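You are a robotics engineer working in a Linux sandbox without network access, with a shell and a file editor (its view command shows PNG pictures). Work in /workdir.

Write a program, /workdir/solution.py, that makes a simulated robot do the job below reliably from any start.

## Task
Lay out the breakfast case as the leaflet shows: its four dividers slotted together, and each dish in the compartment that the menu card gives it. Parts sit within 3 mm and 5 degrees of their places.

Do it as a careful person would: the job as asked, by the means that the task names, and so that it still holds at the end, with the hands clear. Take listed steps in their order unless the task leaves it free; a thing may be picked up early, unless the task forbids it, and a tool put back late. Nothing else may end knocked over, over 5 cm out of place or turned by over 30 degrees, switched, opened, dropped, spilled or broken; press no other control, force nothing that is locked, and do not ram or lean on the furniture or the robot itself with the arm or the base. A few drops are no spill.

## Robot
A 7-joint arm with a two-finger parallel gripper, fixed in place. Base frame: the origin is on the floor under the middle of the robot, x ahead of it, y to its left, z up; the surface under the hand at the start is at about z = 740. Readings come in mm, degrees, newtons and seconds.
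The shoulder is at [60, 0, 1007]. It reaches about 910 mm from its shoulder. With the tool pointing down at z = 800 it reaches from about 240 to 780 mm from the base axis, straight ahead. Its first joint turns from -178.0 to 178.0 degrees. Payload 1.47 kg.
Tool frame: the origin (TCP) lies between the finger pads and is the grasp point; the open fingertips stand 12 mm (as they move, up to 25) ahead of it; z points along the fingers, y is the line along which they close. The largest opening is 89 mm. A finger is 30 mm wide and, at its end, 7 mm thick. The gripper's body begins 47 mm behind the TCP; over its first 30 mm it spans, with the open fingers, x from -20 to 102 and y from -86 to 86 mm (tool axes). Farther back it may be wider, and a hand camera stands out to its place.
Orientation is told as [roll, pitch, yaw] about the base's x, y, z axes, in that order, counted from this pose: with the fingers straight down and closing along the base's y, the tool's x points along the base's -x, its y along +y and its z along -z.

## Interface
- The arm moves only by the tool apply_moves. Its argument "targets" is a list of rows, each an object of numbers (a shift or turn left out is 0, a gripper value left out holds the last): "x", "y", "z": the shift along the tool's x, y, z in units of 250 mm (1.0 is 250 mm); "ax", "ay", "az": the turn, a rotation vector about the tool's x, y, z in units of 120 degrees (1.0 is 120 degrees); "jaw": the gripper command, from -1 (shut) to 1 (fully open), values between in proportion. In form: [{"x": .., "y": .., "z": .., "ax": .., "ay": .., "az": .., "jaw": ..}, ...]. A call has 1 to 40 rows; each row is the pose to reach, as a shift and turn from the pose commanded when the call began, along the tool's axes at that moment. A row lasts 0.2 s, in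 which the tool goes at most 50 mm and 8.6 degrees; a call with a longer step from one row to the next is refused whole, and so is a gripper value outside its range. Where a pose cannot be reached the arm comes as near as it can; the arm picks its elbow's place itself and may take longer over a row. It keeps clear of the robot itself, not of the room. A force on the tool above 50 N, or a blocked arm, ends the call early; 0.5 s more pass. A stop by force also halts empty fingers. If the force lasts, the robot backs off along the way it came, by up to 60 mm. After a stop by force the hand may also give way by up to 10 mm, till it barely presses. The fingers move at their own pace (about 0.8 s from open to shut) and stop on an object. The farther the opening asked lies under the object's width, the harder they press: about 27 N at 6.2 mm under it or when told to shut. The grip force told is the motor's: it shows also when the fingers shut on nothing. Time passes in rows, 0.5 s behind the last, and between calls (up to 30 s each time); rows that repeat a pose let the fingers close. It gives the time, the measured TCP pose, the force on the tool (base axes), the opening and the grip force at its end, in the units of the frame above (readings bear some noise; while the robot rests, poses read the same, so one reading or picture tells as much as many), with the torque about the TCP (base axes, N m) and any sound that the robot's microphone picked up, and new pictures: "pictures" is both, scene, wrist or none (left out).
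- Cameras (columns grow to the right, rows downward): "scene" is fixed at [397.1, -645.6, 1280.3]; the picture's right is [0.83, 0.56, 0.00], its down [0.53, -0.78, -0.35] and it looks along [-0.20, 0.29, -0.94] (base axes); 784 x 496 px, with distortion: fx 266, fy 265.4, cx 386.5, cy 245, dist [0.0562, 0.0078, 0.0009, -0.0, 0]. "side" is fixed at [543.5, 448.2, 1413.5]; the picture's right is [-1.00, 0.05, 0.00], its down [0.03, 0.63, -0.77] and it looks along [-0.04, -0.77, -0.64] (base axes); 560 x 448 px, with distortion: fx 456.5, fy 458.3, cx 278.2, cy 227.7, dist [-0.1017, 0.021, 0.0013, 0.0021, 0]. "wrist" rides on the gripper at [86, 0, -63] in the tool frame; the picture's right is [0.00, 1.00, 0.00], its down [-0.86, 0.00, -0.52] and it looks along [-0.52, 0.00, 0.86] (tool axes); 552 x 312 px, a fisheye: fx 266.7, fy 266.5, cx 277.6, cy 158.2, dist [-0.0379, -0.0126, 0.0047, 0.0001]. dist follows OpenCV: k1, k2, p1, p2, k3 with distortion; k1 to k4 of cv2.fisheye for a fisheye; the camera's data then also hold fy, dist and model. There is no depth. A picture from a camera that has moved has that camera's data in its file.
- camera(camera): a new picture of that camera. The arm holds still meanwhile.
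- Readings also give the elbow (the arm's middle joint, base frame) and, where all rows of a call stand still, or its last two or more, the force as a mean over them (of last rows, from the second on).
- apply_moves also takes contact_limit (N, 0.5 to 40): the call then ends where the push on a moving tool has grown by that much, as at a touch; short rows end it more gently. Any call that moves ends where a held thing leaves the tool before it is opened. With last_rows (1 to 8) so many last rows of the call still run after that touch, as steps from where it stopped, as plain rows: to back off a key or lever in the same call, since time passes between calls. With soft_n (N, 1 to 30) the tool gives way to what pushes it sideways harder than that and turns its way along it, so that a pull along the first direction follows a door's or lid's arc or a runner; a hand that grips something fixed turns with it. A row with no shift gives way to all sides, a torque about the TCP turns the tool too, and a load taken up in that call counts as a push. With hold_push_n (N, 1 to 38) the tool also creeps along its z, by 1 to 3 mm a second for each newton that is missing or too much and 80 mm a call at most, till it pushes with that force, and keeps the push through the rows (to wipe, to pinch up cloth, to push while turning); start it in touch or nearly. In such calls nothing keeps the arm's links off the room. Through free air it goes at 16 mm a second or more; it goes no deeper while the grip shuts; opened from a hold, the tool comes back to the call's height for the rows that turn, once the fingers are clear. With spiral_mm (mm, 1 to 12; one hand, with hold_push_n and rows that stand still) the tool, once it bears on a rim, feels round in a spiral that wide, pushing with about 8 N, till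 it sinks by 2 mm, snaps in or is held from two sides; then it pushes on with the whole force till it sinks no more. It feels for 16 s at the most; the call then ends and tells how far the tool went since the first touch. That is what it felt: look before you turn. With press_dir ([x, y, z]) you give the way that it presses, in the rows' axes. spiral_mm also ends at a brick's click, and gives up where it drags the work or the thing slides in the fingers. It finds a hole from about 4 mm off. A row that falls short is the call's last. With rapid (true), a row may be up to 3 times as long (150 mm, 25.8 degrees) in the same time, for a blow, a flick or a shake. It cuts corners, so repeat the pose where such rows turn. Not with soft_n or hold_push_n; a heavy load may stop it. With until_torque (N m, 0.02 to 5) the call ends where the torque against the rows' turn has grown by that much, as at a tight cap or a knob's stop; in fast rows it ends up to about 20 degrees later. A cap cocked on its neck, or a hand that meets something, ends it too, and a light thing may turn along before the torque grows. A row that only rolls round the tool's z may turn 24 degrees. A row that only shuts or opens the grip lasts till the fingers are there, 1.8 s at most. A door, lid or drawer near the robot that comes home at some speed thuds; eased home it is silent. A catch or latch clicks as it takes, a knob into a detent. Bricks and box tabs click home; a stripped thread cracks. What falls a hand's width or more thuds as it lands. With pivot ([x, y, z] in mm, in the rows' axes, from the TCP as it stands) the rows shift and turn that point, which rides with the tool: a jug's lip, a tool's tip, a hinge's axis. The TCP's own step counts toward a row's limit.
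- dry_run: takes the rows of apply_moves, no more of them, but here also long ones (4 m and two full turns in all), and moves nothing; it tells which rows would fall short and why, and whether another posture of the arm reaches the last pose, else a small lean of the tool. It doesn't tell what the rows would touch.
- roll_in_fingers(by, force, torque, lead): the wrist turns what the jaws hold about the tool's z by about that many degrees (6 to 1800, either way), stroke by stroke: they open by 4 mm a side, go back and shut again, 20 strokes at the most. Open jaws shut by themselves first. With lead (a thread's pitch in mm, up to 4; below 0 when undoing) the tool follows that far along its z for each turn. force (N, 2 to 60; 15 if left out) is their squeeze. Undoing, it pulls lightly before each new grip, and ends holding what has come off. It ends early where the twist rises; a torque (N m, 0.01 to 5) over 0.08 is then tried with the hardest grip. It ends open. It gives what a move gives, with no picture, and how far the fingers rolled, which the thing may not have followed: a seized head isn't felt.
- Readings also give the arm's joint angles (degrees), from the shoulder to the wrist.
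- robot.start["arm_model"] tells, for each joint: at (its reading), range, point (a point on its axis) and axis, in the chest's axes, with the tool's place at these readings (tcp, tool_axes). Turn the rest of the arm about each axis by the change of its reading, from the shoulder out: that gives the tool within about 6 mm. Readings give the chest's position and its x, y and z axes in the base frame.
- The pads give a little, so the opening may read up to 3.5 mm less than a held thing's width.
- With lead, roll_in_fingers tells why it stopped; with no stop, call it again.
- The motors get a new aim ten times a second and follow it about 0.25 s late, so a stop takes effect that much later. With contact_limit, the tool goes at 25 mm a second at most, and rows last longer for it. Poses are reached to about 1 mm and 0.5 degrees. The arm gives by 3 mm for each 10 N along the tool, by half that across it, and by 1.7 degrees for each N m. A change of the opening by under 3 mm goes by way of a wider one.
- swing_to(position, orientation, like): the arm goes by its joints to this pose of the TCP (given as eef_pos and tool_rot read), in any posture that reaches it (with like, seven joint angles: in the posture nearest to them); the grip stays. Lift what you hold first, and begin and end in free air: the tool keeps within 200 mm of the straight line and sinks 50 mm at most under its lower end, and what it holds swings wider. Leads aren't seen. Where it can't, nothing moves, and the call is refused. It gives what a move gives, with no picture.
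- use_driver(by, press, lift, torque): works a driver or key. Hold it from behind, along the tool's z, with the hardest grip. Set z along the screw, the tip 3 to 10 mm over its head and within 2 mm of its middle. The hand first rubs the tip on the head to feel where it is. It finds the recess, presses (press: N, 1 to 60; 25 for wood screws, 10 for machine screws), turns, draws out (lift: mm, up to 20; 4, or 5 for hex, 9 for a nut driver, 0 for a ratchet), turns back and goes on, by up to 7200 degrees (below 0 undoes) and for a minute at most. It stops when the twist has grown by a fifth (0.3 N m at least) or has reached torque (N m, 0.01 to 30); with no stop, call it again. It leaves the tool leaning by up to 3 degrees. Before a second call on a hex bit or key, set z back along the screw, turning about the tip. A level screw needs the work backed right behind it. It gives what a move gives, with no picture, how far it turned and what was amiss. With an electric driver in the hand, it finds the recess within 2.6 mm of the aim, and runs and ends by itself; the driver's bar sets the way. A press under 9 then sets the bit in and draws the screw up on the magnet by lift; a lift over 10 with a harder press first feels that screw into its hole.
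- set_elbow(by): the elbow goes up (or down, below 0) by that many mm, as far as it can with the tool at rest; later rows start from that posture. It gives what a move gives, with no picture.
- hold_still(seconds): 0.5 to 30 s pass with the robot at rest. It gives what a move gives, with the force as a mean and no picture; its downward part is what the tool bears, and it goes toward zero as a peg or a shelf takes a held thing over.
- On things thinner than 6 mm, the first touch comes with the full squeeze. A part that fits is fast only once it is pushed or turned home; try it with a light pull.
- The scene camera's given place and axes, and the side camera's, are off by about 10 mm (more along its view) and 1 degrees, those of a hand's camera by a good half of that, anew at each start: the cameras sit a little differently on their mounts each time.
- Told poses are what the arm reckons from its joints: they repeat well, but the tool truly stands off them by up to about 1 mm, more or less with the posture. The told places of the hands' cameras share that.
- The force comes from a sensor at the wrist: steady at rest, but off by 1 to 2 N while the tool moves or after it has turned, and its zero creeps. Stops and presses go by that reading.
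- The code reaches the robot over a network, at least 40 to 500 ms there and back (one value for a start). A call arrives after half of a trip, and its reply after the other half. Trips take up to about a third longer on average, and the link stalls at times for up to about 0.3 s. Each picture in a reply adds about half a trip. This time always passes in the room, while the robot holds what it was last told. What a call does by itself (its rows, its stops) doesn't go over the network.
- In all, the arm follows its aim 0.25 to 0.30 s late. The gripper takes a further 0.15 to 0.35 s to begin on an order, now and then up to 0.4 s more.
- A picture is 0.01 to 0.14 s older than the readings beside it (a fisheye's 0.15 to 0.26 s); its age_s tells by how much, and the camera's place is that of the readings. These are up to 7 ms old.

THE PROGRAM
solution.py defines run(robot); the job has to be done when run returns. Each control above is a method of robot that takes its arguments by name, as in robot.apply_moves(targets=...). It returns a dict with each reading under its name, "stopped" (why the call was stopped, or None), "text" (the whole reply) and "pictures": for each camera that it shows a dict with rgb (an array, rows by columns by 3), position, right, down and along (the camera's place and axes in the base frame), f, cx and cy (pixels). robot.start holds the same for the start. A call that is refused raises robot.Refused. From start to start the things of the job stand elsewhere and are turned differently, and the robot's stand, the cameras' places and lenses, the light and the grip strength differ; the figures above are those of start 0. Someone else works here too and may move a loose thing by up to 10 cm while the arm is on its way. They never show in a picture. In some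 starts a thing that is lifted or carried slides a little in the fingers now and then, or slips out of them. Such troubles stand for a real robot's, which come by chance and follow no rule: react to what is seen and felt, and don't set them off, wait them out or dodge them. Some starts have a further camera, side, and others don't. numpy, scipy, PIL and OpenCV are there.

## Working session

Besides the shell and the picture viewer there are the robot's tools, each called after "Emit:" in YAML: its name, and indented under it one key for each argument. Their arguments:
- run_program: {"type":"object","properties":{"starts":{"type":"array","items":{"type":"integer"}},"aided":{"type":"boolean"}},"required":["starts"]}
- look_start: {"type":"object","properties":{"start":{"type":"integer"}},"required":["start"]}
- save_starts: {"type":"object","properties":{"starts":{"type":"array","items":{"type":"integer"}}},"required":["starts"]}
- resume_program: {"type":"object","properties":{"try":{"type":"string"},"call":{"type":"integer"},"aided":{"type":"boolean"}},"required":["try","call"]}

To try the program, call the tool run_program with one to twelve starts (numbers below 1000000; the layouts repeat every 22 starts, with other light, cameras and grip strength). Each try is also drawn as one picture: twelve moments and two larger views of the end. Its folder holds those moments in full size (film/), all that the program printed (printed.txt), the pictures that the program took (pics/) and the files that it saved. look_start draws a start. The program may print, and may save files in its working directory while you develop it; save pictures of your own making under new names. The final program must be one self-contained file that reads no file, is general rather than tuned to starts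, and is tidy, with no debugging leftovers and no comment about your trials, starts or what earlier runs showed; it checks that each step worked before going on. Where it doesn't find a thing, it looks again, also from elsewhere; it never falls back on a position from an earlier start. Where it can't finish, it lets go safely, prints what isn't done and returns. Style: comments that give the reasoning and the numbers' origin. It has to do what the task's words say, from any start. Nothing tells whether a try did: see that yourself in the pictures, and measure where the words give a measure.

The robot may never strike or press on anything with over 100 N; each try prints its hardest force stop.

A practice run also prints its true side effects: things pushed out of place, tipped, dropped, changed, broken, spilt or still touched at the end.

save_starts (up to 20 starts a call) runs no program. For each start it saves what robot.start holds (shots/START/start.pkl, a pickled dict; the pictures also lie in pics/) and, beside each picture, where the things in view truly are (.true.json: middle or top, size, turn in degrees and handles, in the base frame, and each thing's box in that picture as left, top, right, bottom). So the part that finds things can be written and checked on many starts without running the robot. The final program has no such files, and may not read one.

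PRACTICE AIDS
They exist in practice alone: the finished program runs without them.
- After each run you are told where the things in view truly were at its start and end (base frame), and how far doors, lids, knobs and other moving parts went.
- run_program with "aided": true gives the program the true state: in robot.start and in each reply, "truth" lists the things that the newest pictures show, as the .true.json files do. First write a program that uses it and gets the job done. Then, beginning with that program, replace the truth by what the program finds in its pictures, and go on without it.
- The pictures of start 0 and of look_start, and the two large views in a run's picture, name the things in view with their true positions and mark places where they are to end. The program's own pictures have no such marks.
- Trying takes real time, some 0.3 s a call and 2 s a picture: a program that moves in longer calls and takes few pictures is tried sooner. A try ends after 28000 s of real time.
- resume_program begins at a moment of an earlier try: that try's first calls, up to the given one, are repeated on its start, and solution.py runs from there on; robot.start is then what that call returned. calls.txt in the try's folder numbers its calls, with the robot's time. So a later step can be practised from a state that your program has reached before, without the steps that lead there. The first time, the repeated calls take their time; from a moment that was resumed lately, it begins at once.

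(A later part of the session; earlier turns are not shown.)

View /workdir/v/sc0.png

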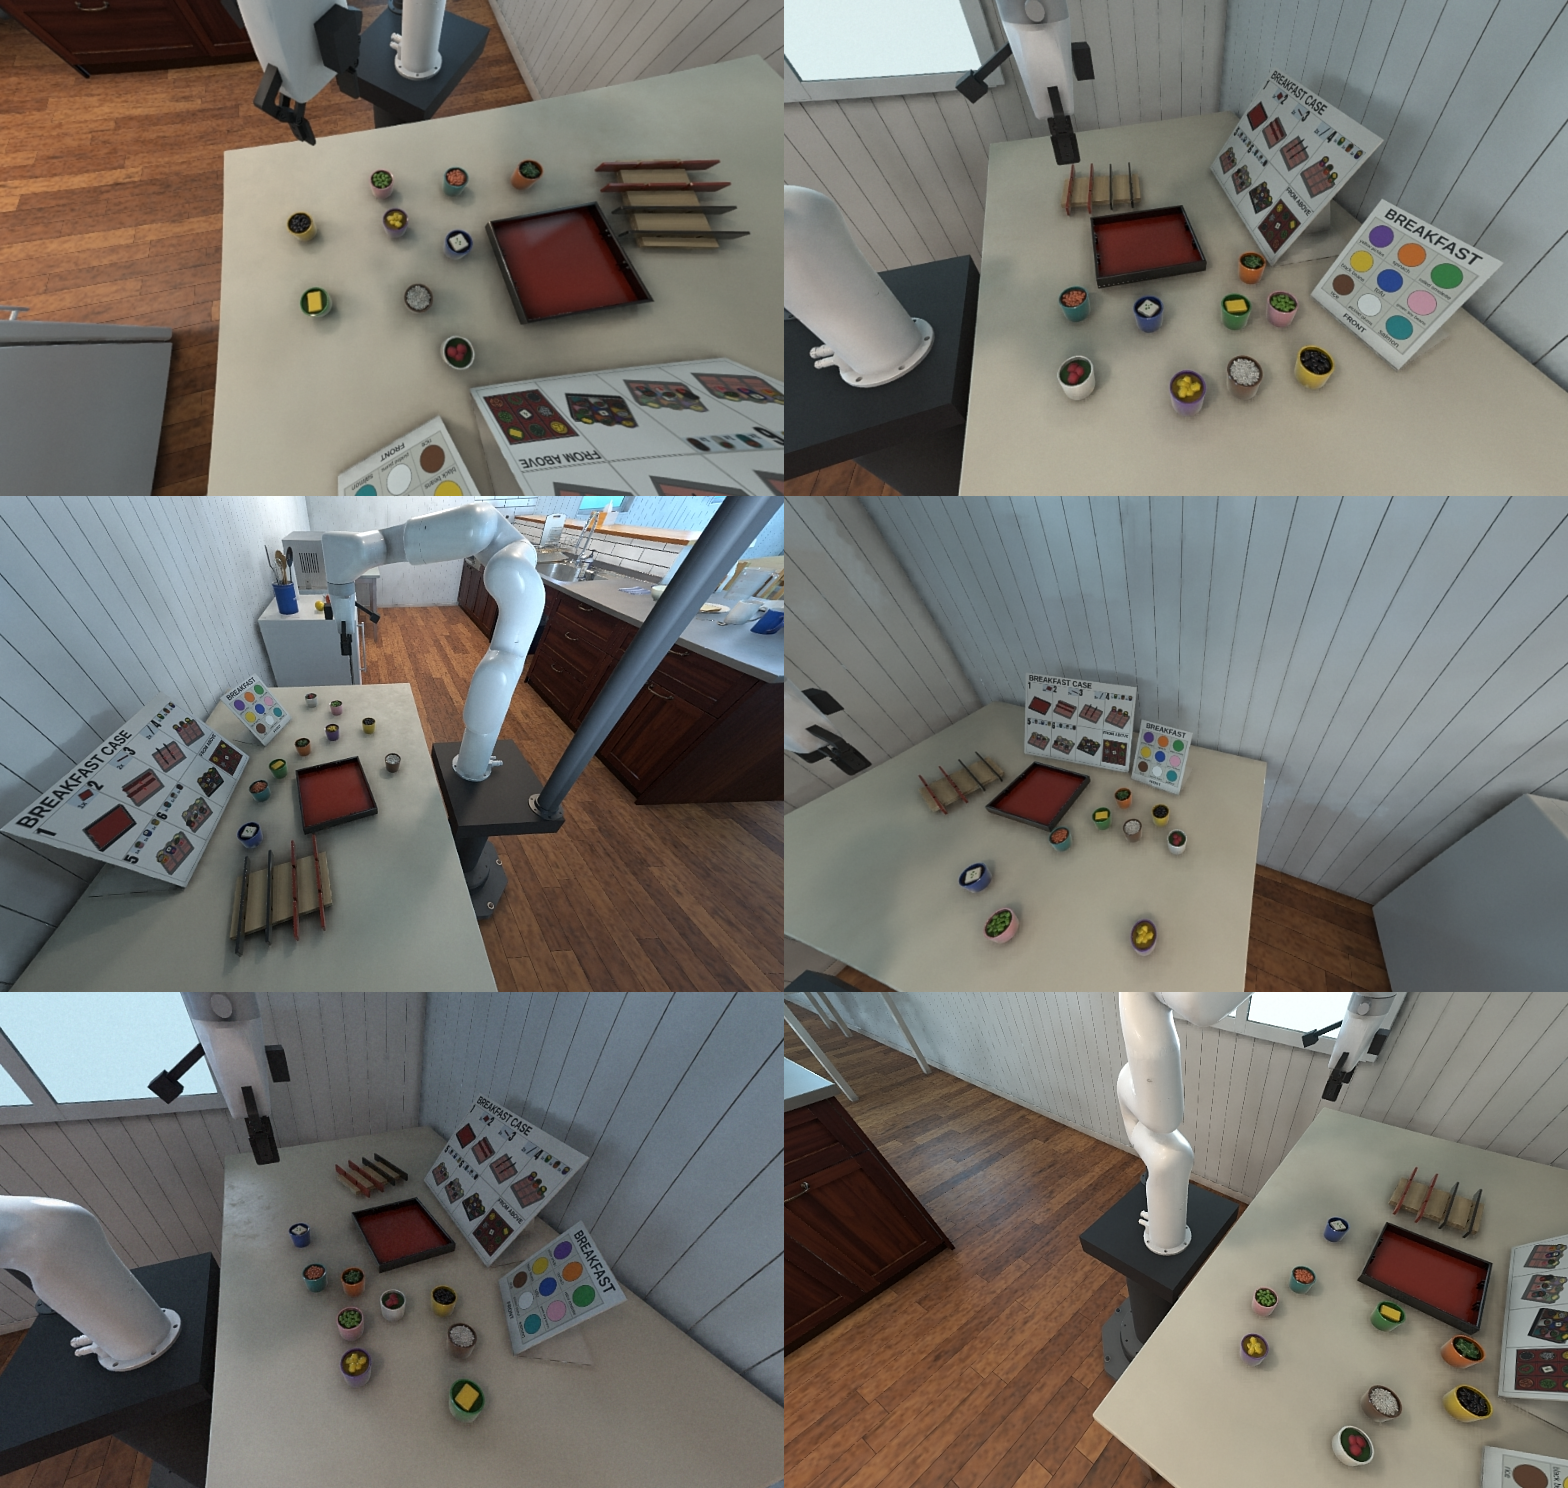

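View /workdir/v/a.png

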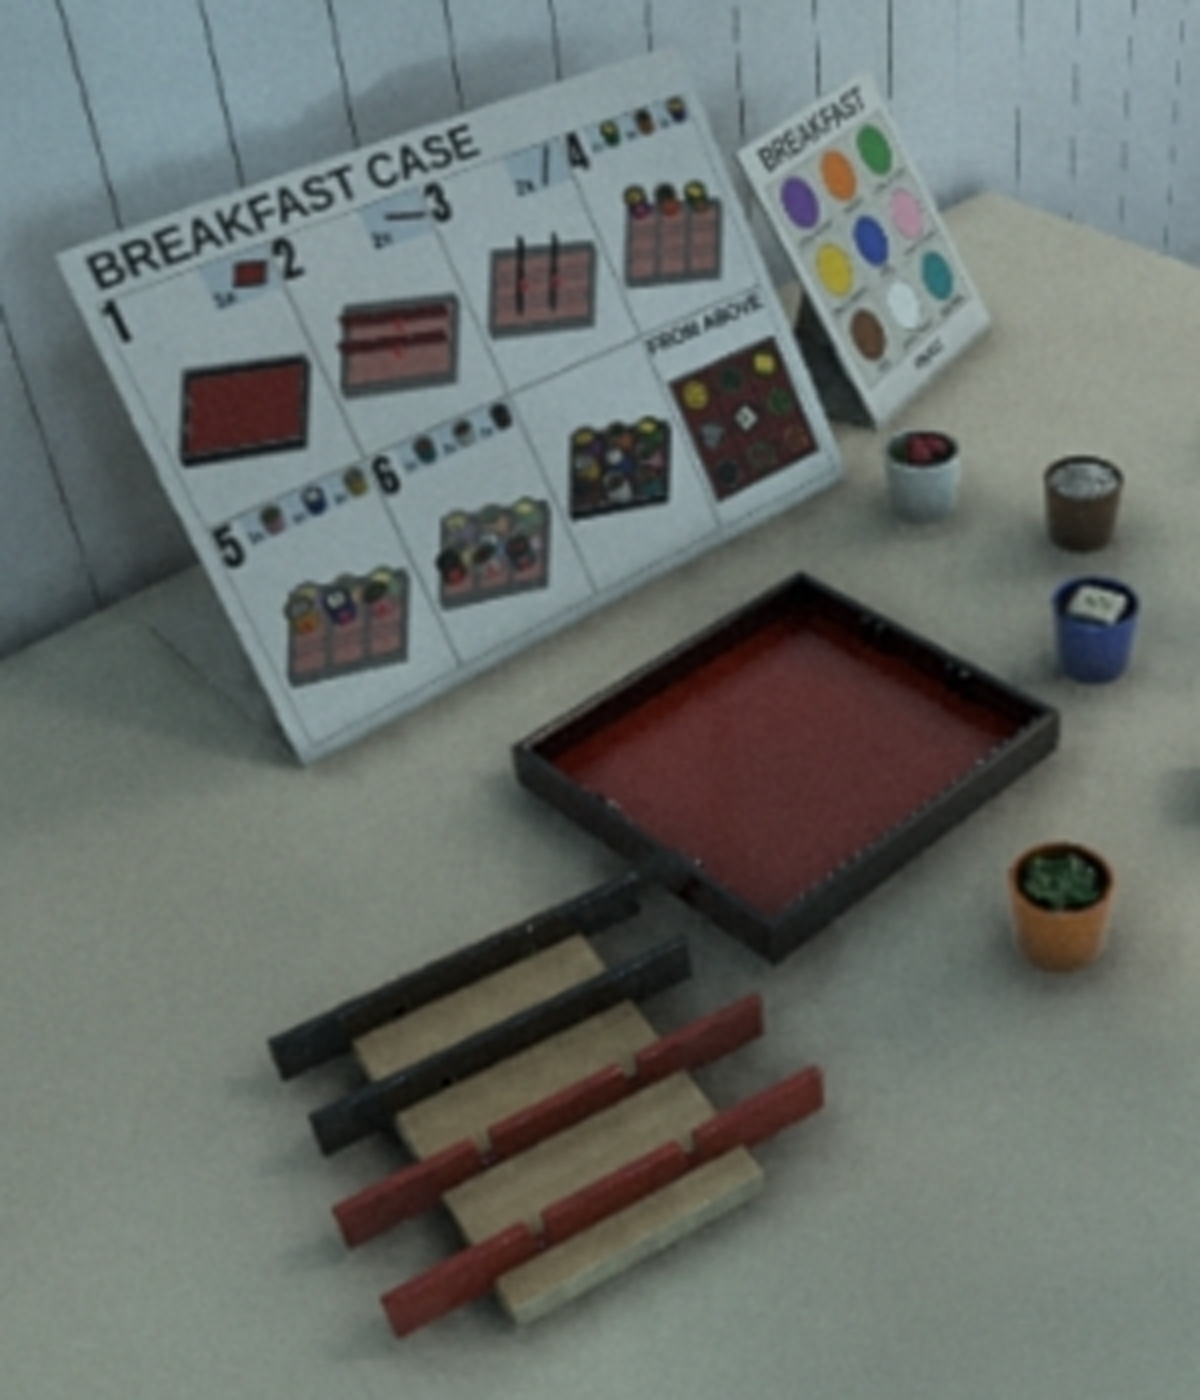

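View /workdir/v/sc1.png

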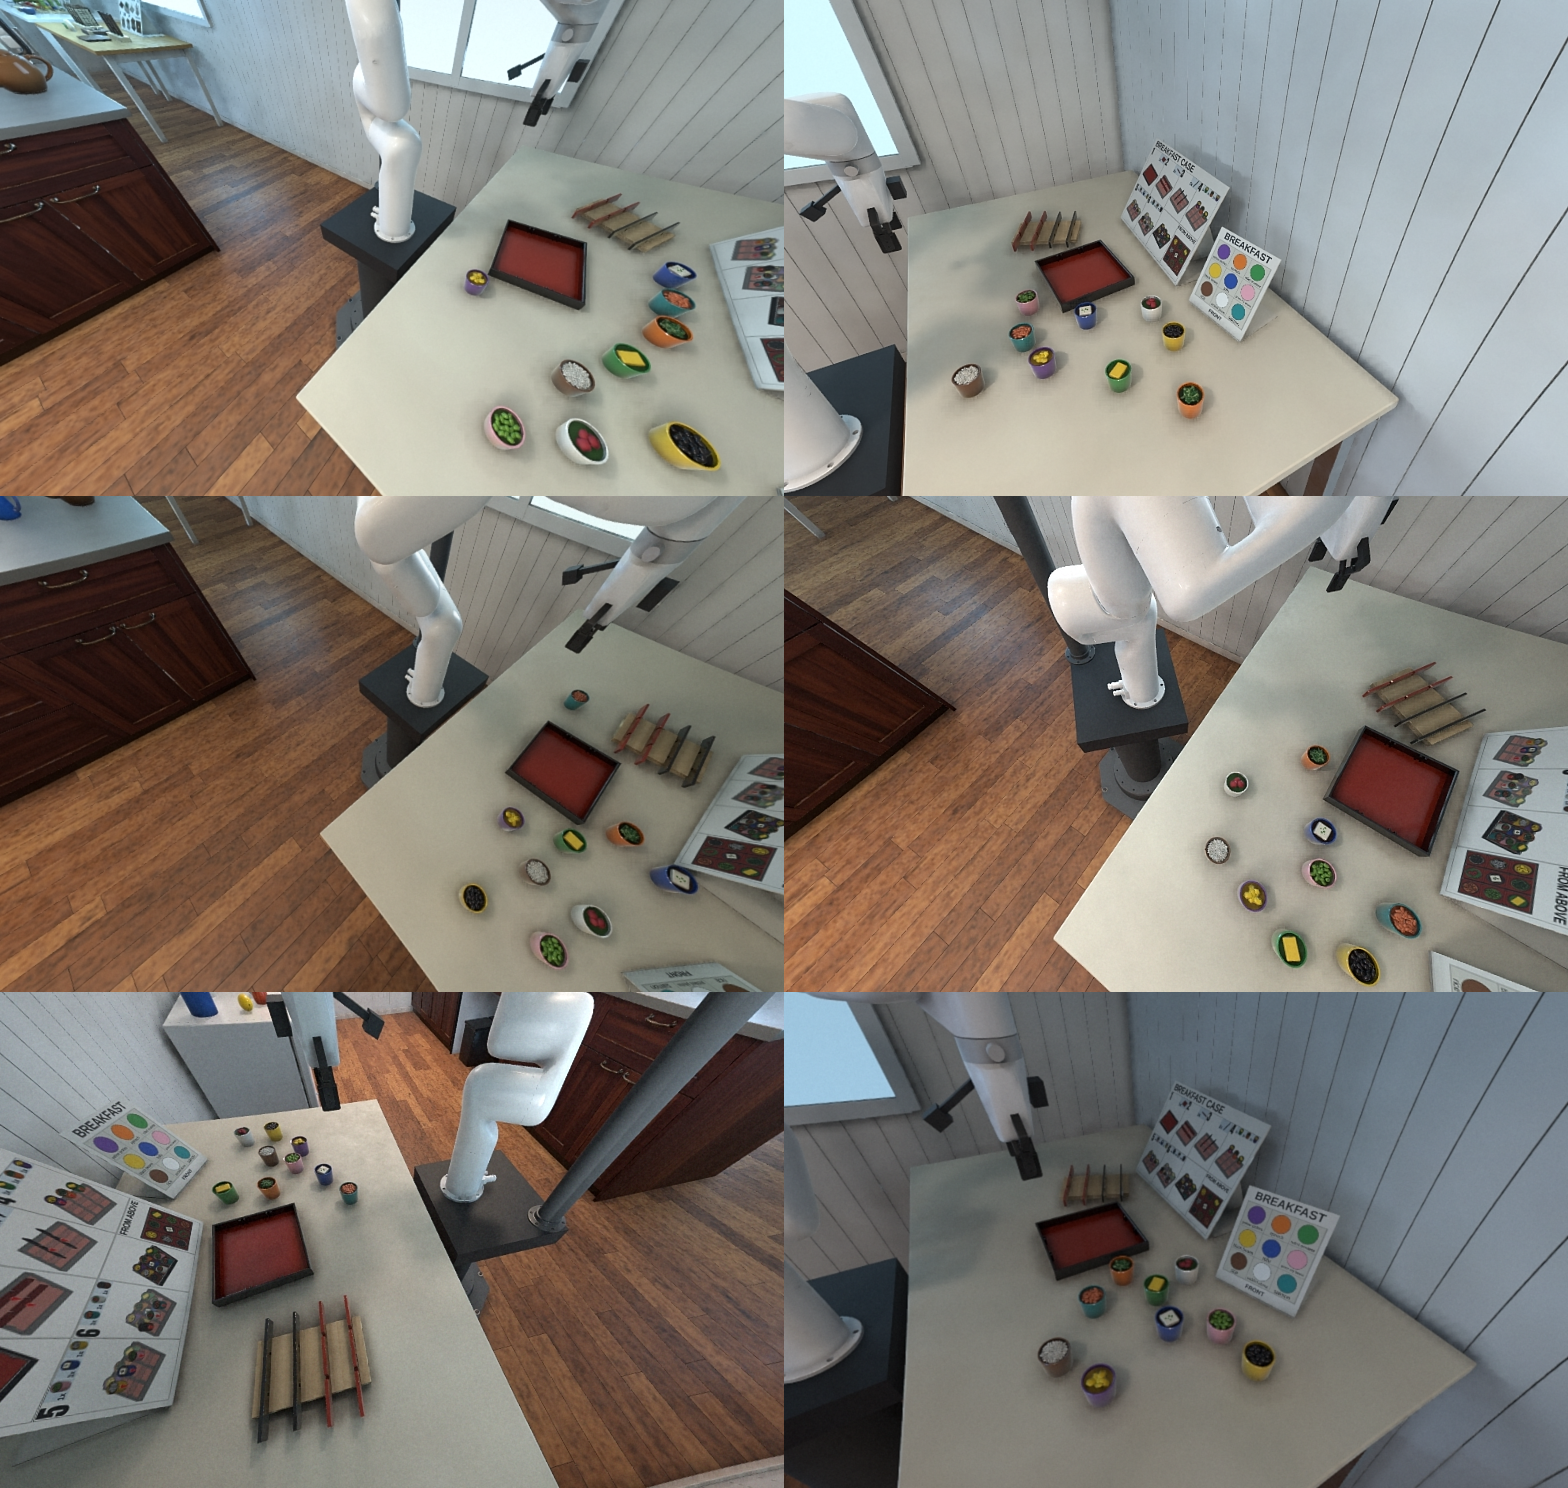

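View /workdir/v/sc2.png

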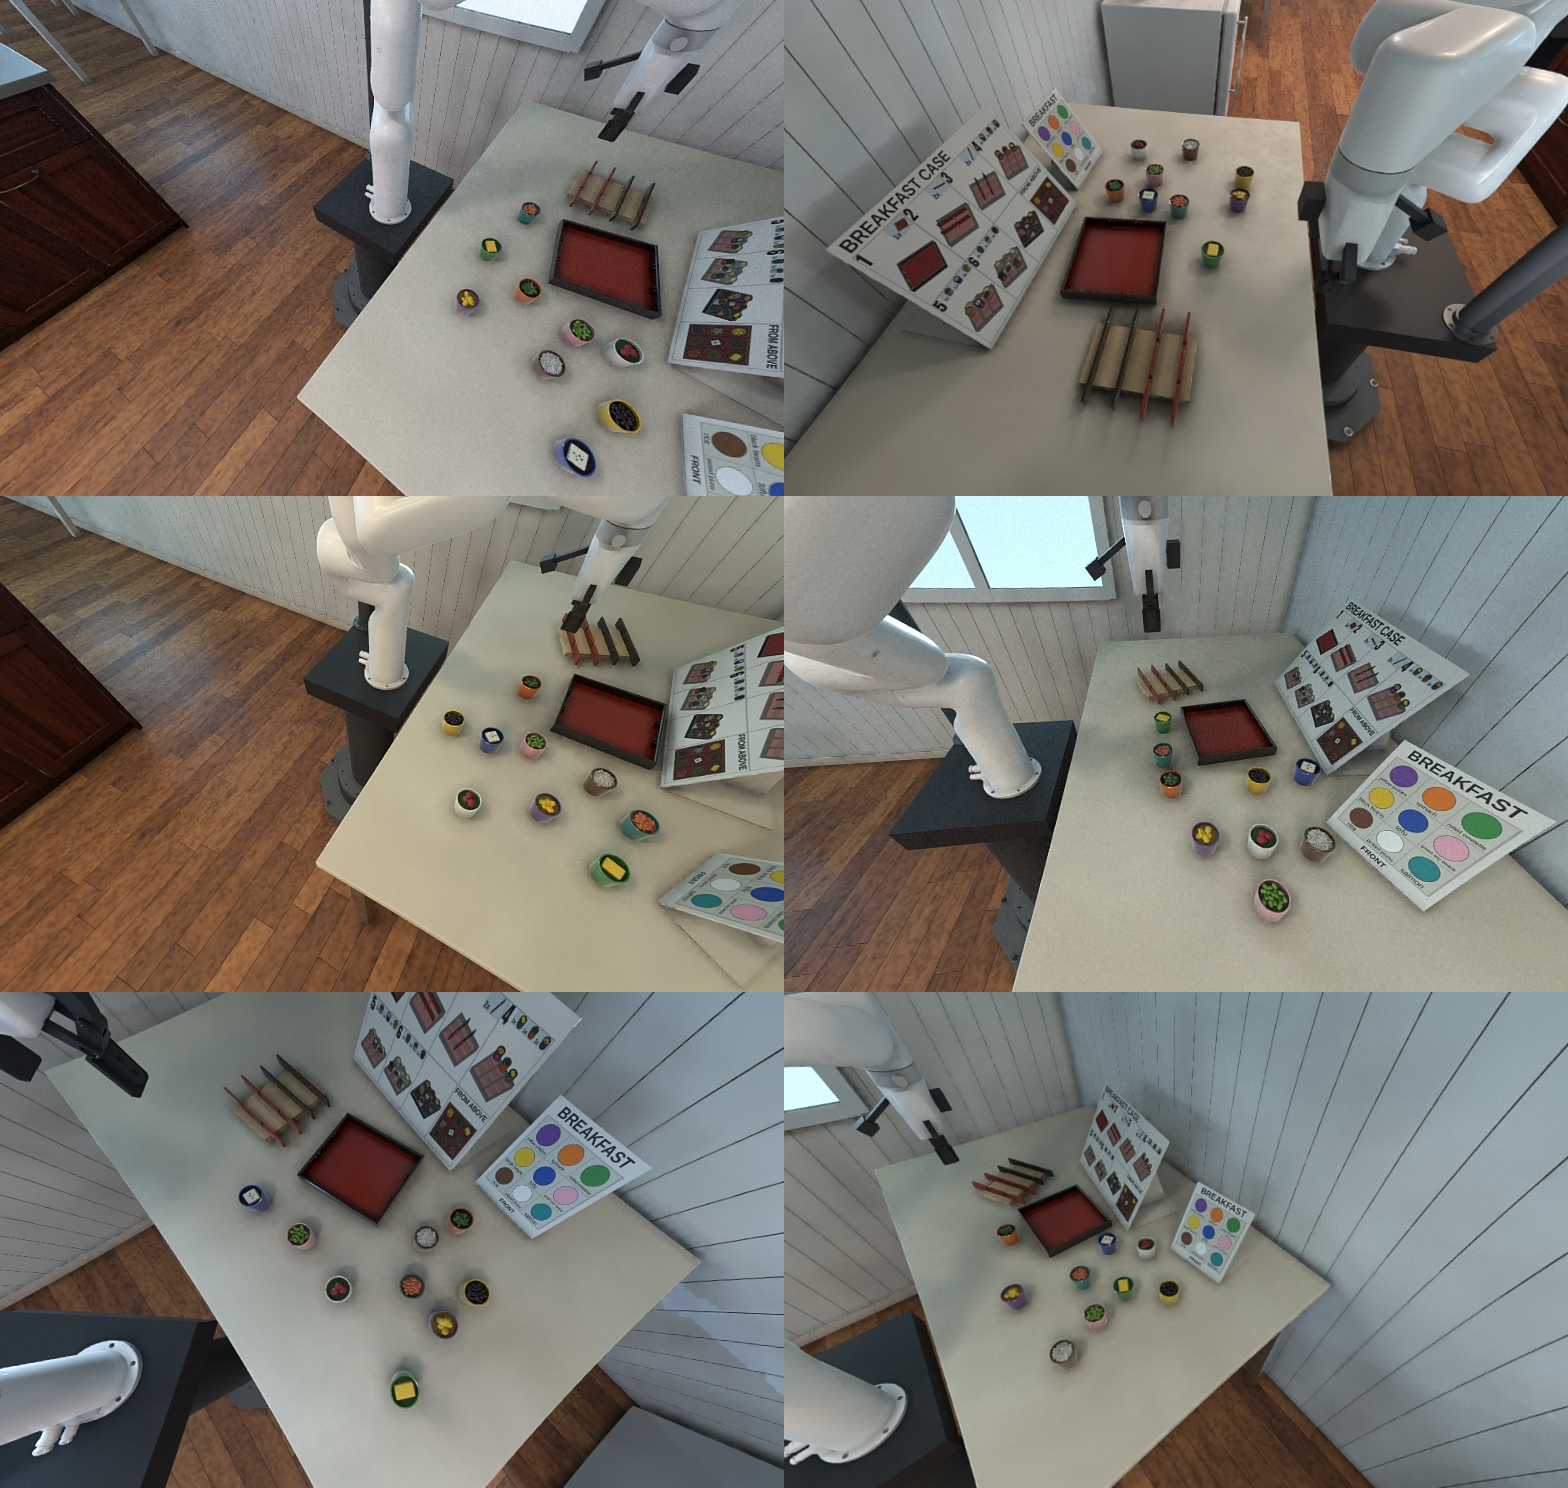

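```bash
cd /workdir; cat > tr.py <<'E'
import json,pickle,glob,numpy as np
def truth(s):
    T=[]
    for c in ('scene','side','wrist'):
        try: d=json.load(open(f'/workdir/shots/{s}/pics/000_{c}.true.json'))
        except: continue
        for t in d['things']:
            if not any(u['name']==t['name'] and u['centre']==t['centre'] for u in T): T.append(t)
    return T
if __name__=='__main__':
  for s in range(40):
    d=pickle.load(open(f'shots/{s}/start.pkl','rb'))
    T=truth(s)
    c=[t for t in T if 'case' in t['name']][0]
    dv=sorted([t for t in T if 'divider' in t['name']],key=lambda t:t['centre'][0])
    ds=np.array([t['centre'] for t in T if 'dish' in t['name']])
    r=np.hypot(ds[:,0]-60,ds[:,1])
    D=np.linalg.norm(ds[:,None,:2]-ds[None,:,:2],axis=2)+1e3*np.eye(len(ds))
    print(s,len(T),d['eef_pos'],d['tool_rot'][2],round(d['chest position'][2]),'case',c['centre'],c['size'],c['yaw'],'rack',np.mean([t['centre'] for t in dv],0).round(),dv[0]['yaw'],''.join(t['name'][0] for t in dv),set(t['size'][0] for t in dv),'r',r.min().round(),r.max().round(),'dmin',D.min().round(), set(tuple(t['size']) for t in T if 'dish' in t['name']))
E
python3 tr.py
```

```text
0 14 [167.4, -444.4, 993.1] -0.1 1007 case [590.0, -328.0, 755.0] [222.0, 204.0, 30.0] -135.0 rack [701. -97. 761.] -147.0 llss {209.0, 190.0} r 399.0 740.0 dmin 100.0 {(52.0, 52.0, 45.0)}
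1 14 [402.3, 35.7, 1053.1] 0.0 1007 case [527.0, 117.0, 755.0] [222.0, 204.0, 30.0] -5.0 rack [476. 368. 761.] -101.0 llss {209.0, 190.0} r 303.0 687.0 dmin 81.0 {(52.0, 52.0, 45.0)}
2 15 [451.7, -259.8, 1066.0] 0.1 1007 case [508.0, 78.0, 755.0] [222.0, 204.0, 30.0] -76.0 rack [604. 348. 761.] -78.0 llss {209.0, 190.0} r 264.0 709.0 dmin 94.0 {(52.0, 52.0, 45.0)}
3 15 [399.3, 234.2, 1068.0] 0.0 1007 case [626.0, 94.0, 755.0] [222.0, 204.0, 30.0] -89.0 rack [589. 373. 758.] -111.0 lldss {120.0, 209.0, 190.0} r 265.0 678.0 dmin 89.0 {(52.0, 52.0, 45.0)}
4 14 [364.8, 13.4, 1089.1] 0.0 1007 case [634.0, 109.0, 755.0] [222.0, 204.0, 30.0] -88.0 rack [654. 420. 761.] -74.0 llss {209.0, 190.0} r 332.0 604.0 dmin 87.0 {(52.0, 52.0, 45.0)}
5 14 [271.7, 394.2, 1041.4] 0.0 1007 case [620.0, 235.0, 755.0] [222.0, 204.0, 30.0] 178.0 rack [607. 506. 761.] -91.0 llss {209.0, 190.0} r 298.0 663.0 dmin 97.0 {(52.0, 52.0, 45.0)}
6 15 [263.4, 350.5, 1015.8] 0.0 1007 case [441.0, 127.0, 755.0] [222.0, 204.0, 30.0] -82.0 rack [589. 434. 758.] -115.0 lldss {120.0, 209.0, 190.0} r 291.0 687.0 dmin 89.0 {(52.0, 52.0, 45.0)}
7 14 [237.0, 270.6, 982.8] -0.1 1007 case [612.0, 241.0, 755.0] [222.0, 204.0, 30.0] -86.0 rack [580. 514. 761.] -115.0 llss {209.0, 190.0} r 241.0 660.0 dmin 98.0 {(52.0, 52.0, 45.0)}
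8 14 [331.2, 147.6, 1049.2] 0.0 1007 case [505.0, 66.0, 755.0] [222.0, 204.0, 30.0] 93.0 rack [648. 330. 761.] -85.0 llss {209.0, 190.0} r 460.0 726.0 dmin 103.0 {(52.0, 52.0, 45.0)}
9 15 [489.1, 33.6, 999.5] 0.0 1007 case [572.0, -394.0, 755.0] [222.0, 204.0, 30.0] -137.0 rack [ 753. -209.  758.] -167.0 lldss {120.0, 209.0, 190.0} r 367.0 740.0 dmin 83.0 {(52.0, 52.0, 45.0)}
10 14 [391.4, -16.2, 1052.0] 0.0 1007 case [626.0, 84.0, 755.0] [222.0, 204.0, 30.0] -82.0 rack [525. 366. 761.] -91.0 llss {209.0, 190.0} r 330.0 742.0 dmin 85.0 {(52.0, 52.0, 45.0)}
11 14 [460.4, -48.5, 1031.8] 0.1 1007 case [570.0, 56.0, 755.0] [222.0, 204.0, 30.0] 179.0 rack [667. 295. 761.] -113.0 llss {209.0, 190.0} r 426.0 761.0 dmin 87.0 {(52.0, 52.0, 45.0)}
12 15 [456.6, 276.7, 1018.9] 0.0 1007 case [617.0, 139.0, 755.0] [222.0, 204.0, 30.0] 11.0 rack [577. 396. 758.] -92.0 lldss {120.0, 209.0, 190.0} r 308.0 681.0 dmin 84.0 {(52.0, 52.0, 45.0)}
13 15 [254.6, 283.1, 1018.9] 0.0 1007 case [622.0, 131.0, 755.0] [222.0, 204.0, 30.0] 95.0 rack [517. 361. 758.] -90.0 lldss {120.0, 209.0, 190.0} r 315.0 658.0 dmin 83.0 {(52.0, 52.0, 45.0)}
14 16 [442.8, 133.6, 985.1] 0.1 1007 case [628.0, 119.0, 755.0] [222.0, 204.0, 30.0] -1.0 rack [552. 411. 758.] -67.0 lldss {120.0, 209.0, 190.0} r 254.0 680.0 dmin 97.0 {(52.0, 52.0, 45.0)}
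15 15 [413.9, 94.9, 1079.2] 0.1 1007 case [597.0, 116.0, 755.0] [222.0, 204.0, 30.0] -84.0 rack [465. 386. 758.] -71.0 lldss {120.0, 209.0, 190.0} r 363.0 693.0 dmin 95.0 {(52.0, 52.0, 45.0)}
16 15 [427.5, -178.1, 1073.9] 0.0 1007 case [538.0, -415.0, 755.0] [222.0, 204.0, 30.0] -117.0 rack [ 705. -187.  758.] -129.0 lldss {120.0, 209.0, 190.0} r 415.0 741.0 dmin 87.0 {(52.0, 52.0, 45.0)}
17 15 [403.2, 350.6, 1031.2] 0.0 1007 case [590.0, 270.0, 755.0] [222.0, 204.0, 30.0] -90.0 rack [542. 542. 758.] -62.0 lldss {120.0, 209.0, 190.0} r 317.0 652.0 dmin 98.0 {(52.0, 52.0, 45.0)}
18 14 [106.3, -493.8, 1009.6] -0.1 1007 case [596.0, -385.0, 755.0] [222.0, 204.0, 30.0] -135.0 rack [ 694. -127.  761.] -151.0 llss {209.0, 190.0} r 374.0 821.0 dmin 88.0 {(52.0, 52.0, 45.0)}
19 15 [367.0, 387.7, 1089.1] 0.0 1007 case [541.0, 115.0, 755.0] [222.0, 204.0, 30.0] -96.0 rack [548. 365. 758.] -92.0 lldss {120.0, 209.0, 190.0} r 320.0 699.0 dmin 109.0 {(52.0, 52.0, 45.0)}
20 14 [264.5, 288.5, 1070.6] 0.0 1007 case [628.0, 122.0, 755.0] [222.0, 204.0, 30.0] -93.0 rack [633. 424. 761.] -106.0 llss {209.0, 190.0} r 371.0 687.0 dmin 98.0 {(52.0, 52.0, 45.0)}
21 15 [349.0, 350.0, 1021.9] 0.1 1007 case [438.0, 96.0, 755.0] [222.0, 204.0, 30.0] 7.0 rack [509. 442. 758.] -123.0 lldss {120.0, 209.0, 190.0} r 309.0 681.0 dmin 97.0 {(52.0, 52.0, 45.0)}
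22 15 [425.9, -190.2, 1035.1] 0.0 1007 case [590.0, -328.0, 755.0] [222.0, 204.0, 30.0] -135.0 rack [701. -97. 758.] -147.0 lldss {120.0, 209.0, 190.0} r 399.0 740.0 dmin 100.0 {(52.0, 52.0, 45.0)}
23 15 [446.2, 123.7, 1022.7] -0.1 1007 case [527.0, 117.0, 755.0] [222.0, 204.0, 30.0] -5.0 rack [476. 368. 758.] -101.0 lldss {120.0, 209.0, 190.0} r 303.0 687.0 dmin 81.0 {(52.0, 52.0, 45.0)}
24 15 [453.9, -91.4, 983.0] 0.1 1007 case [508.0, 78.0, 755.0] [222.0, 204.0, 30.0] -76.0 rack [604. 348. 761.] -78.0 llss {209.0, 190.0} r 264.0 709.0 dmin 94.0 {(52.0, 52.0, 45.0)}
25 14 [417.2, -142.4, 1018.7] 0.0 1007 case [626.0, 94.0, 755.0] [222.0, 204.0, 30.0] -89.0 rack [588. 373. 761.] -111.0 llss {209.0, 190.0} r 265.0 678.0 dmin 89.0 {(52.0, 52.0, 45.0)}
26 15 [429.3, 317.4, 1050.8] 0.0 1007 case [634.0, 109.0, 755.0] [222.0, 204.0, 30.0] -88.0 rack [654. 419. 758.] -74.0 lldss {120.0, 209.0, 190.0} r 332.0 605.0 dmin 87.0 {(52.0, 52.0, 45.0)}
27 14 [297.7, 310.7, 1046.0] 0.0 1007 case [620.0, 235.0, 755.0] [222.0, 204.0, 30.0] 178.0 rack [607. 506. 761.] -91.0 llss {209.0, 190.0} r 298.0 663.0 dmin 97.0 {(52.0, 52.0, 45.0)}
28 14 [377.3, 136.8, 1090.1] 0.1 1007 case [441.0, 127.0, 755.0] [222.0, 204.0, 30.0] -82.0 rack [590. 434. 761.] -115.0 llss {209.0, 190.0} r 291.0 687.0 dmin 89.0 {(52.0, 52.0, 45.0)}
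29 14 [380.5, 94.0, 1068.4] 0.1 1007 case [612.0, 241.0, 755.0] [222.0, 204.0, 30.0] -86.0 rack [580. 514. 761.] -115.0 llss {209.0, 190.0} r 241.0 660.0 dmin 98.0 {(52.0, 52.0, 45.0)}
30 15 [449.1, 272.0, 982.3] 0.1 1007 case [505.0, 65.0, 755.0] [222.0, 204.0, 30.0] 93.0 rack [649. 330. 758.] -85.0 lldss {120.0, 209.0, 190.0} r 460.0 726.0 dmin 103.0 {(52.0, 52.0, 45.0)}
31 15 [427.8, -217.4, 1027.9] -0.2 1007 case [572.0, -394.0, 755.0] [222.0, 204.0, 30.0] -137.0 rack [ 753. -209.  758.] -167.0 lldss {120.0, 209.0, 190.0} r 367.0 740.0 dmin 83.0 {(52.0, 52.0, 45.0)}
32 15 [425.8, 186.7, 995.5] 0.1 1007 case [626.0, 84.0, 755.0] [222.0, 204.0, 30.0] -82.0 rack [525. 367. 758.] -91.0 lldss {120.0, 209.0, 190.0} r 330.0 742.0 dmin 85.0 {(52.0, 52.0, 45.0)}
33 15 [381.1, 170.1, 1013.3] 0.0 1007 case [570.0, 56.0, 755.0] [222.0, 204.0, 30.0] 179.0 rack [667. 295. 758.] -113.0 lldss {120.0, 209.0, 190.0} r 426.0 762.0 dmin 88.0 {(52.0, 52.0, 45.0)}
34 15 [367.5, 135.6, 986.8] 0.0 1007 case [617.0, 139.0, 755.0] [222.0, 204.0, 30.0] 11.0 rack [577. 396. 758.] -92.0 lldss {120.0, 209.0, 190.0} r 308.0 681.0 dmin 84.0 {(52.0, 52.0, 45.0)}
35 14 [473.7, -186.8, 1062.8] 0.1 1007 case [622.0, 131.0, 755.0] [222.0, 204.0, 30.0] 95.0 rack [517. 361. 761.] -90.0 llss {209.0, 190.0} r 315.0 658.0 dmin 83.0 {(52.0, 52.0, 45.0)}
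36 15 [445.1, 294.9, 1017.4] 0.1 1007 case [628.0, 119.0, 755.0] [222.0, 204.0, 30.0] -1.0 rack [552. 411. 758.] -67.0 lldss {120.0, 209.0, 190.0} r 254.0 680.0 dmin 97.0 {(52.0, 52.0, 45.0)}
37 15 [470.2, 205.8, 1074.1] 0.0 1007 case [597.0, 116.0, 755.0] [222.0, 204.0, 30.0] -84.0 rack [465. 386. 758.] -71.0 lldss {120.0, 209.0, 190.0} r 363.0 693.0 dmin 95.0 {(52.0, 52.0, 45.0)}
38 15 [431.9, -40.5, 1061.3] 0.0 1007 case [538.0, -415.0, 755.0] [222.0, 204.0, 30.0] -117.0 rack [ 705. -187.  758.] -129.0 lldss {120.0, 209.0, 190.0} r 415.0 741.0 dmin 87.0 {(52.0, 52.0, 45.0)}
39 15 [456.3, -78.1, 1004.6] 0.1 1007 case [590.0, 270.0, 755.0] [222.0, 204.0, 30.0] -90.0 rack [541. 543. 761.] -62.0 llss {209.0, 190.0} r 317.0 652.0 dmin 97.0 {(52.0, 52.0, 45.0)}
```

Emit:
look_start:
  start: 1

```text
t: 0.0
eef_pos: [402.3, 35.7, 1053.1]
tool_rot: [0.0, 0.0, 0.0]
wrist_force: [0.0, 0.0, 0.0]
moment: [0.0, 0.0, 0.0]
gripper_width: 88.9
finger_force: 0.1
joint angles: [79.5, -50.2, -48.7, 125.2, -35.3, 92.6, -138.4]
elbow: [62.0, -207.1, 1220.9]
chest position: [-0.1, -0.1, 1006.9]
chest axes: [[1.0, 0.0004, 0.0], [-0.0004, 1.0, 0.0], [0.0, 0.0, 1.0]]
pictures: runs/003_start1/pics/000_scene.png, runs/003_start1/pics/000_wrist.png, runs/003_start1/pics/000_side.png
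```

Emit:
look_start:
  start: 13

```text
t: 0.0
eef_pos: [254.6, 283.1, 1018.9]
tool_rot: [0.0, 0.0, 0.0]
wrist_force: [0.0, 0.0, 0.0]
moment: [0.0, 0.0, 0.0]
gripper_width: 88.8
finger_force: 0.1
joint angles: [55.7, -26.3, -0.2, 133.5, -0.1, 72.8, -124.4]
elbow: [14.0, -67.9, 1293.0]
chest position: [-0.1, 0.0, 1007.0]
chest axes: [[1.0, 0.0004, 0.0], [-0.0004, 1.0, 0.0], [0.0, 0.0, 1.0]]
pictures: runs/004_start13/pics/000_scene.png, runs/004_start13/pics/000_wrist.png, runs/004_start13/pics/000_side.png
```

```bash
cd /workdir; python3 -c "
from tr import *
for s in range(40):
    for t in truth(s):
        if not any(k in t['name'] for k in ('dish','red divider','black divider','case')): print(s,t)
"
```

```text
2 {'name': 'menu card', 'centre': [799.0, -262.0, 834.0], 'size': [180.0, 135.0, 187.0], 'yaw': -111.0, 'tilt': 0, 'foot_top_z': [740.0, 927.0], 'box': [219, 176, 292, 251]}
3 {'name': 'divider holder', 'centre': [589.0, 373.0, 748.0], 'size': [120.0, 200.0, 16.0], 'yaw': -111.0, 'tilt': 0, 'foot_top_z': [740.0, 756.0], 'box': [133, 260, 221, 316]}
6 {'name': 'divider holder', 'centre': [589.0, 434.0, 748.0], 'size': [120.0, 200.0, 16.0], 'yaw': -115.0, 'tilt': 0, 'foot_top_z': [740.0, 756.0], 'box': [574, 197, 676, 253]}
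9 {'name': 'divider holder', 'centre': [753.0, -209.0, 748.0], 'size': [120.0, 200.0, 16.0], 'yaw': -167.0, 'tilt': 0, 'foot_top_z': [740.0, 756.0], 'box': [585, 170, 691, 250]}
12 {'name': 'divider holder', 'centre': [577.0, 396.0, 748.0], 'size': [120.0, 200.0, 16.0], 'yaw': -92.0, 'tilt': 0, 'foot_top_z': [740.0, 756.0], 'box': [567, 169, 656, 228]}
13 {'name': 'divider holder', 'centre': [517.0, 361.0, 748.0], 'size': [120.0, 200.0, 16.0], 'yaw': -90.0, 'tilt': 0, 'foot_top_z': [740.0, 756.0], 'box': [295, 323, 414, 404]}
14 {'name': 'divider holder', 'centre': [552.0, 411.0, 748.0], 'size': [120.0, 200.0, 16.0], 'yaw': -67.0, 'tilt': 0, 'foot_top_z': [740.0, 756.0], 'box': [556, 129, 640, 165]}
14 {'name': 'leaflet', 'centre': [854.0, 186.0, 873.0], 'size': [420.0, 193.0, 265.0], 'yaw': -90.0, 'tilt': 0, 'foot_top_z': [740.0, 1005.0], 'box': [661, 122, 806, 336]}
15 {'name': 'divider holder', 'centre': [465.0, 386.0, 748.0], 'size': [120.0, 200.0, 16.0], 'yaw': -71.0, 'tilt': 0, 'foot_top_z': [740.0, 756.0], 'box': [352, 171, 419, 204]}
16 {'name': 'divider holder', 'centre': [705.0, -187.0, 748.0], 'size': [120.0, 200.0, 16.0], 'yaw': -129.0, 'tilt': 0, 'foot_top_z': [740.0, 756.0], 'box': [231, 70, 328, 152]}
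17 {'name': 'divider holder', 'centre': [542.0, 542.0, 748.0], 'size': [120.0, 200.0, 16.0], 'yaw': -62.0, 'tilt': 0, 'foot_top_z': [740.0, 756.0], 'box': [196, 169, 263, 214]}
19 {'name': 'divider holder', 'centre': [548.0, 365.0, 748.0], 'size': [120.0, 200.0, 16.0], 'yaw': -92.0, 'tilt': 0, 'foot_top_z': [740.0, 756.0], 'box': [290, 181, 361, 217]}
21 {'name': 'divider holder', 'centre': [509.0, 442.0, 748.0], 'size': [120.0, 200.0, 16.0], 'yaw': -123.0, 'tilt': 0, 'foot_top_z': [740.0, 756.0], 'box': [106, 223, 206, 265]}
22 {'name': 'divider holder', 'centre': [701.0, -97.0, 748.0], 'size': [120.0, 200.0, 16.0], 'yaw': -147.0, 'tilt': 0, 'foot_top_z': [740.0, 756.0], 'box': [454, 139, 533, 183]}
23 {'name': 'divider holder', 'centre': [476.0, 368.0, 748.0], 'size': [120.0, 200.0, 16.0], 'yaw': -101.0, 'tilt': 0, 'foot_top_z': [740.0, 756.0], 'box': [114, 188, 209, 251]}
24 {'name': 'menu card', 'centre': [799.0, -262.0, 834.0], 'size': [180.0, 135.0, 187.0], 'yaw': -111.0, 'tilt': 0, 'foot_top_z': [740.0, 927.0], 'box': [192, 52, 307, 175]}
26 {'name': 'divider holder', 'centre': [654.0, 419.0, 748.0], 'size': [120.0, 200.0, 16.0], 'yaw': -74.0, 'tilt': 0, 'foot_top_z': [740.0, 756.0], 'box': [583, 199, 670, 244]}
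30 {'name': 'divider holder', 'centre': [649.0, 330.0, 748.0], 'size': [120.0, 200.0, 16.0], 'yaw': -85.0, 'tilt': 0, 'foot_top_z': [740.0, 756.0], 'box': [429, 154, 503, 195]}
31 {'name': 'divider holder', 'centre': [753.0, -209.0, 748.0], 'size': [120.0, 200.0, 16.0], 'yaw': -167.0, 'tilt': 0, 'foot_top_z': [740.0, 756.0], 'box': [285, 154, 359, 189]}
32 {'name': 'divider holder', 'centre': [525.0, 367.0, 748.0], 'size': [120.0, 200.0, 16.0], 'yaw': -91.0, 'tilt': 0, 'foot_top_z': [740.0, 756.0], 'box': [117, 204, 202, 256]}
33 {'name': 'divider holder', 'centre': [667.0, 295.0, 748.0], 'size': [120.0, 200.0, 16.0], 'yaw': -113.0, 'tilt': 0, 'foot_top_z': [740.0, 756.0], 'box': [211, 233, 284, 273]}
34 {'name': 'divider holder', 'centre': [577.0, 396.0, 748.0], 'size': [120.0, 200.0, 16.0], 'yaw': -92.0, 'tilt': 0, 'foot_top_z': [740.0, 756.0], 'box': [582, 182, 666, 233]}
36 {'name': 'divider holder', 'centre': [552.0, 411.0, 748.0], 'size': [120.0, 200.0, 16.0], 'yaw': -67.0, 'tilt': 0, 'foot_top_z': [740.0, 756.0], 'box': [370, 180, 440, 220]}
37 {'name': 'divider holder', 'centre': [465.0, 386.0, 748.0], 'size': [120.0, 200.0, 16.0], 'yaw': -71.0, 'tilt': 0, 'foot_top_z': [740.0, 756.0], 'box': [199, 159, 283, 209]}
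38 {'name': 'divider holder', 'centre': [705.0, -187.0, 748.0], 'size': [120.0, 200.0, 16.0], 'yaw': -129.0, 'tilt': 0, 'foot_top_z': [740.0, 756.0], 'box': [252, 168, 329, 227]}
39 {'name': 'menu card', 'centre': [856.0, -103.0, 834.0], 'size': [180.0, 135.0, 187.0], 'yaw': -82.0, 'tilt': 0, 'foot_top_z': [740.0, 927.0], 'box': [40, 78, 175, 197]}
```

```bash
cd /workdir; python3 -c "
import cv2, numpy as np
a=cv2.imread('runs/003_start1/pics/000_scene.png');b=cv2.imread('runs/004_start13/pics/000_scene.png')
cv2.imwrite('v/a.png',cv2.resize(np.vstack([a,b]),None,fx=1.6,fy=1.6,interpolation=cv2.INTER_CUBIC))
ims=[cv2.imread(f'shots/{i}/pics/000_wrist.png') for i in range(12)]
cv2.imwrite('v/b.png',np.vstack([np.hstack(ims[j:j+3]) for j in (0,3,6,9)]))
"
```

```text
(no output)
```

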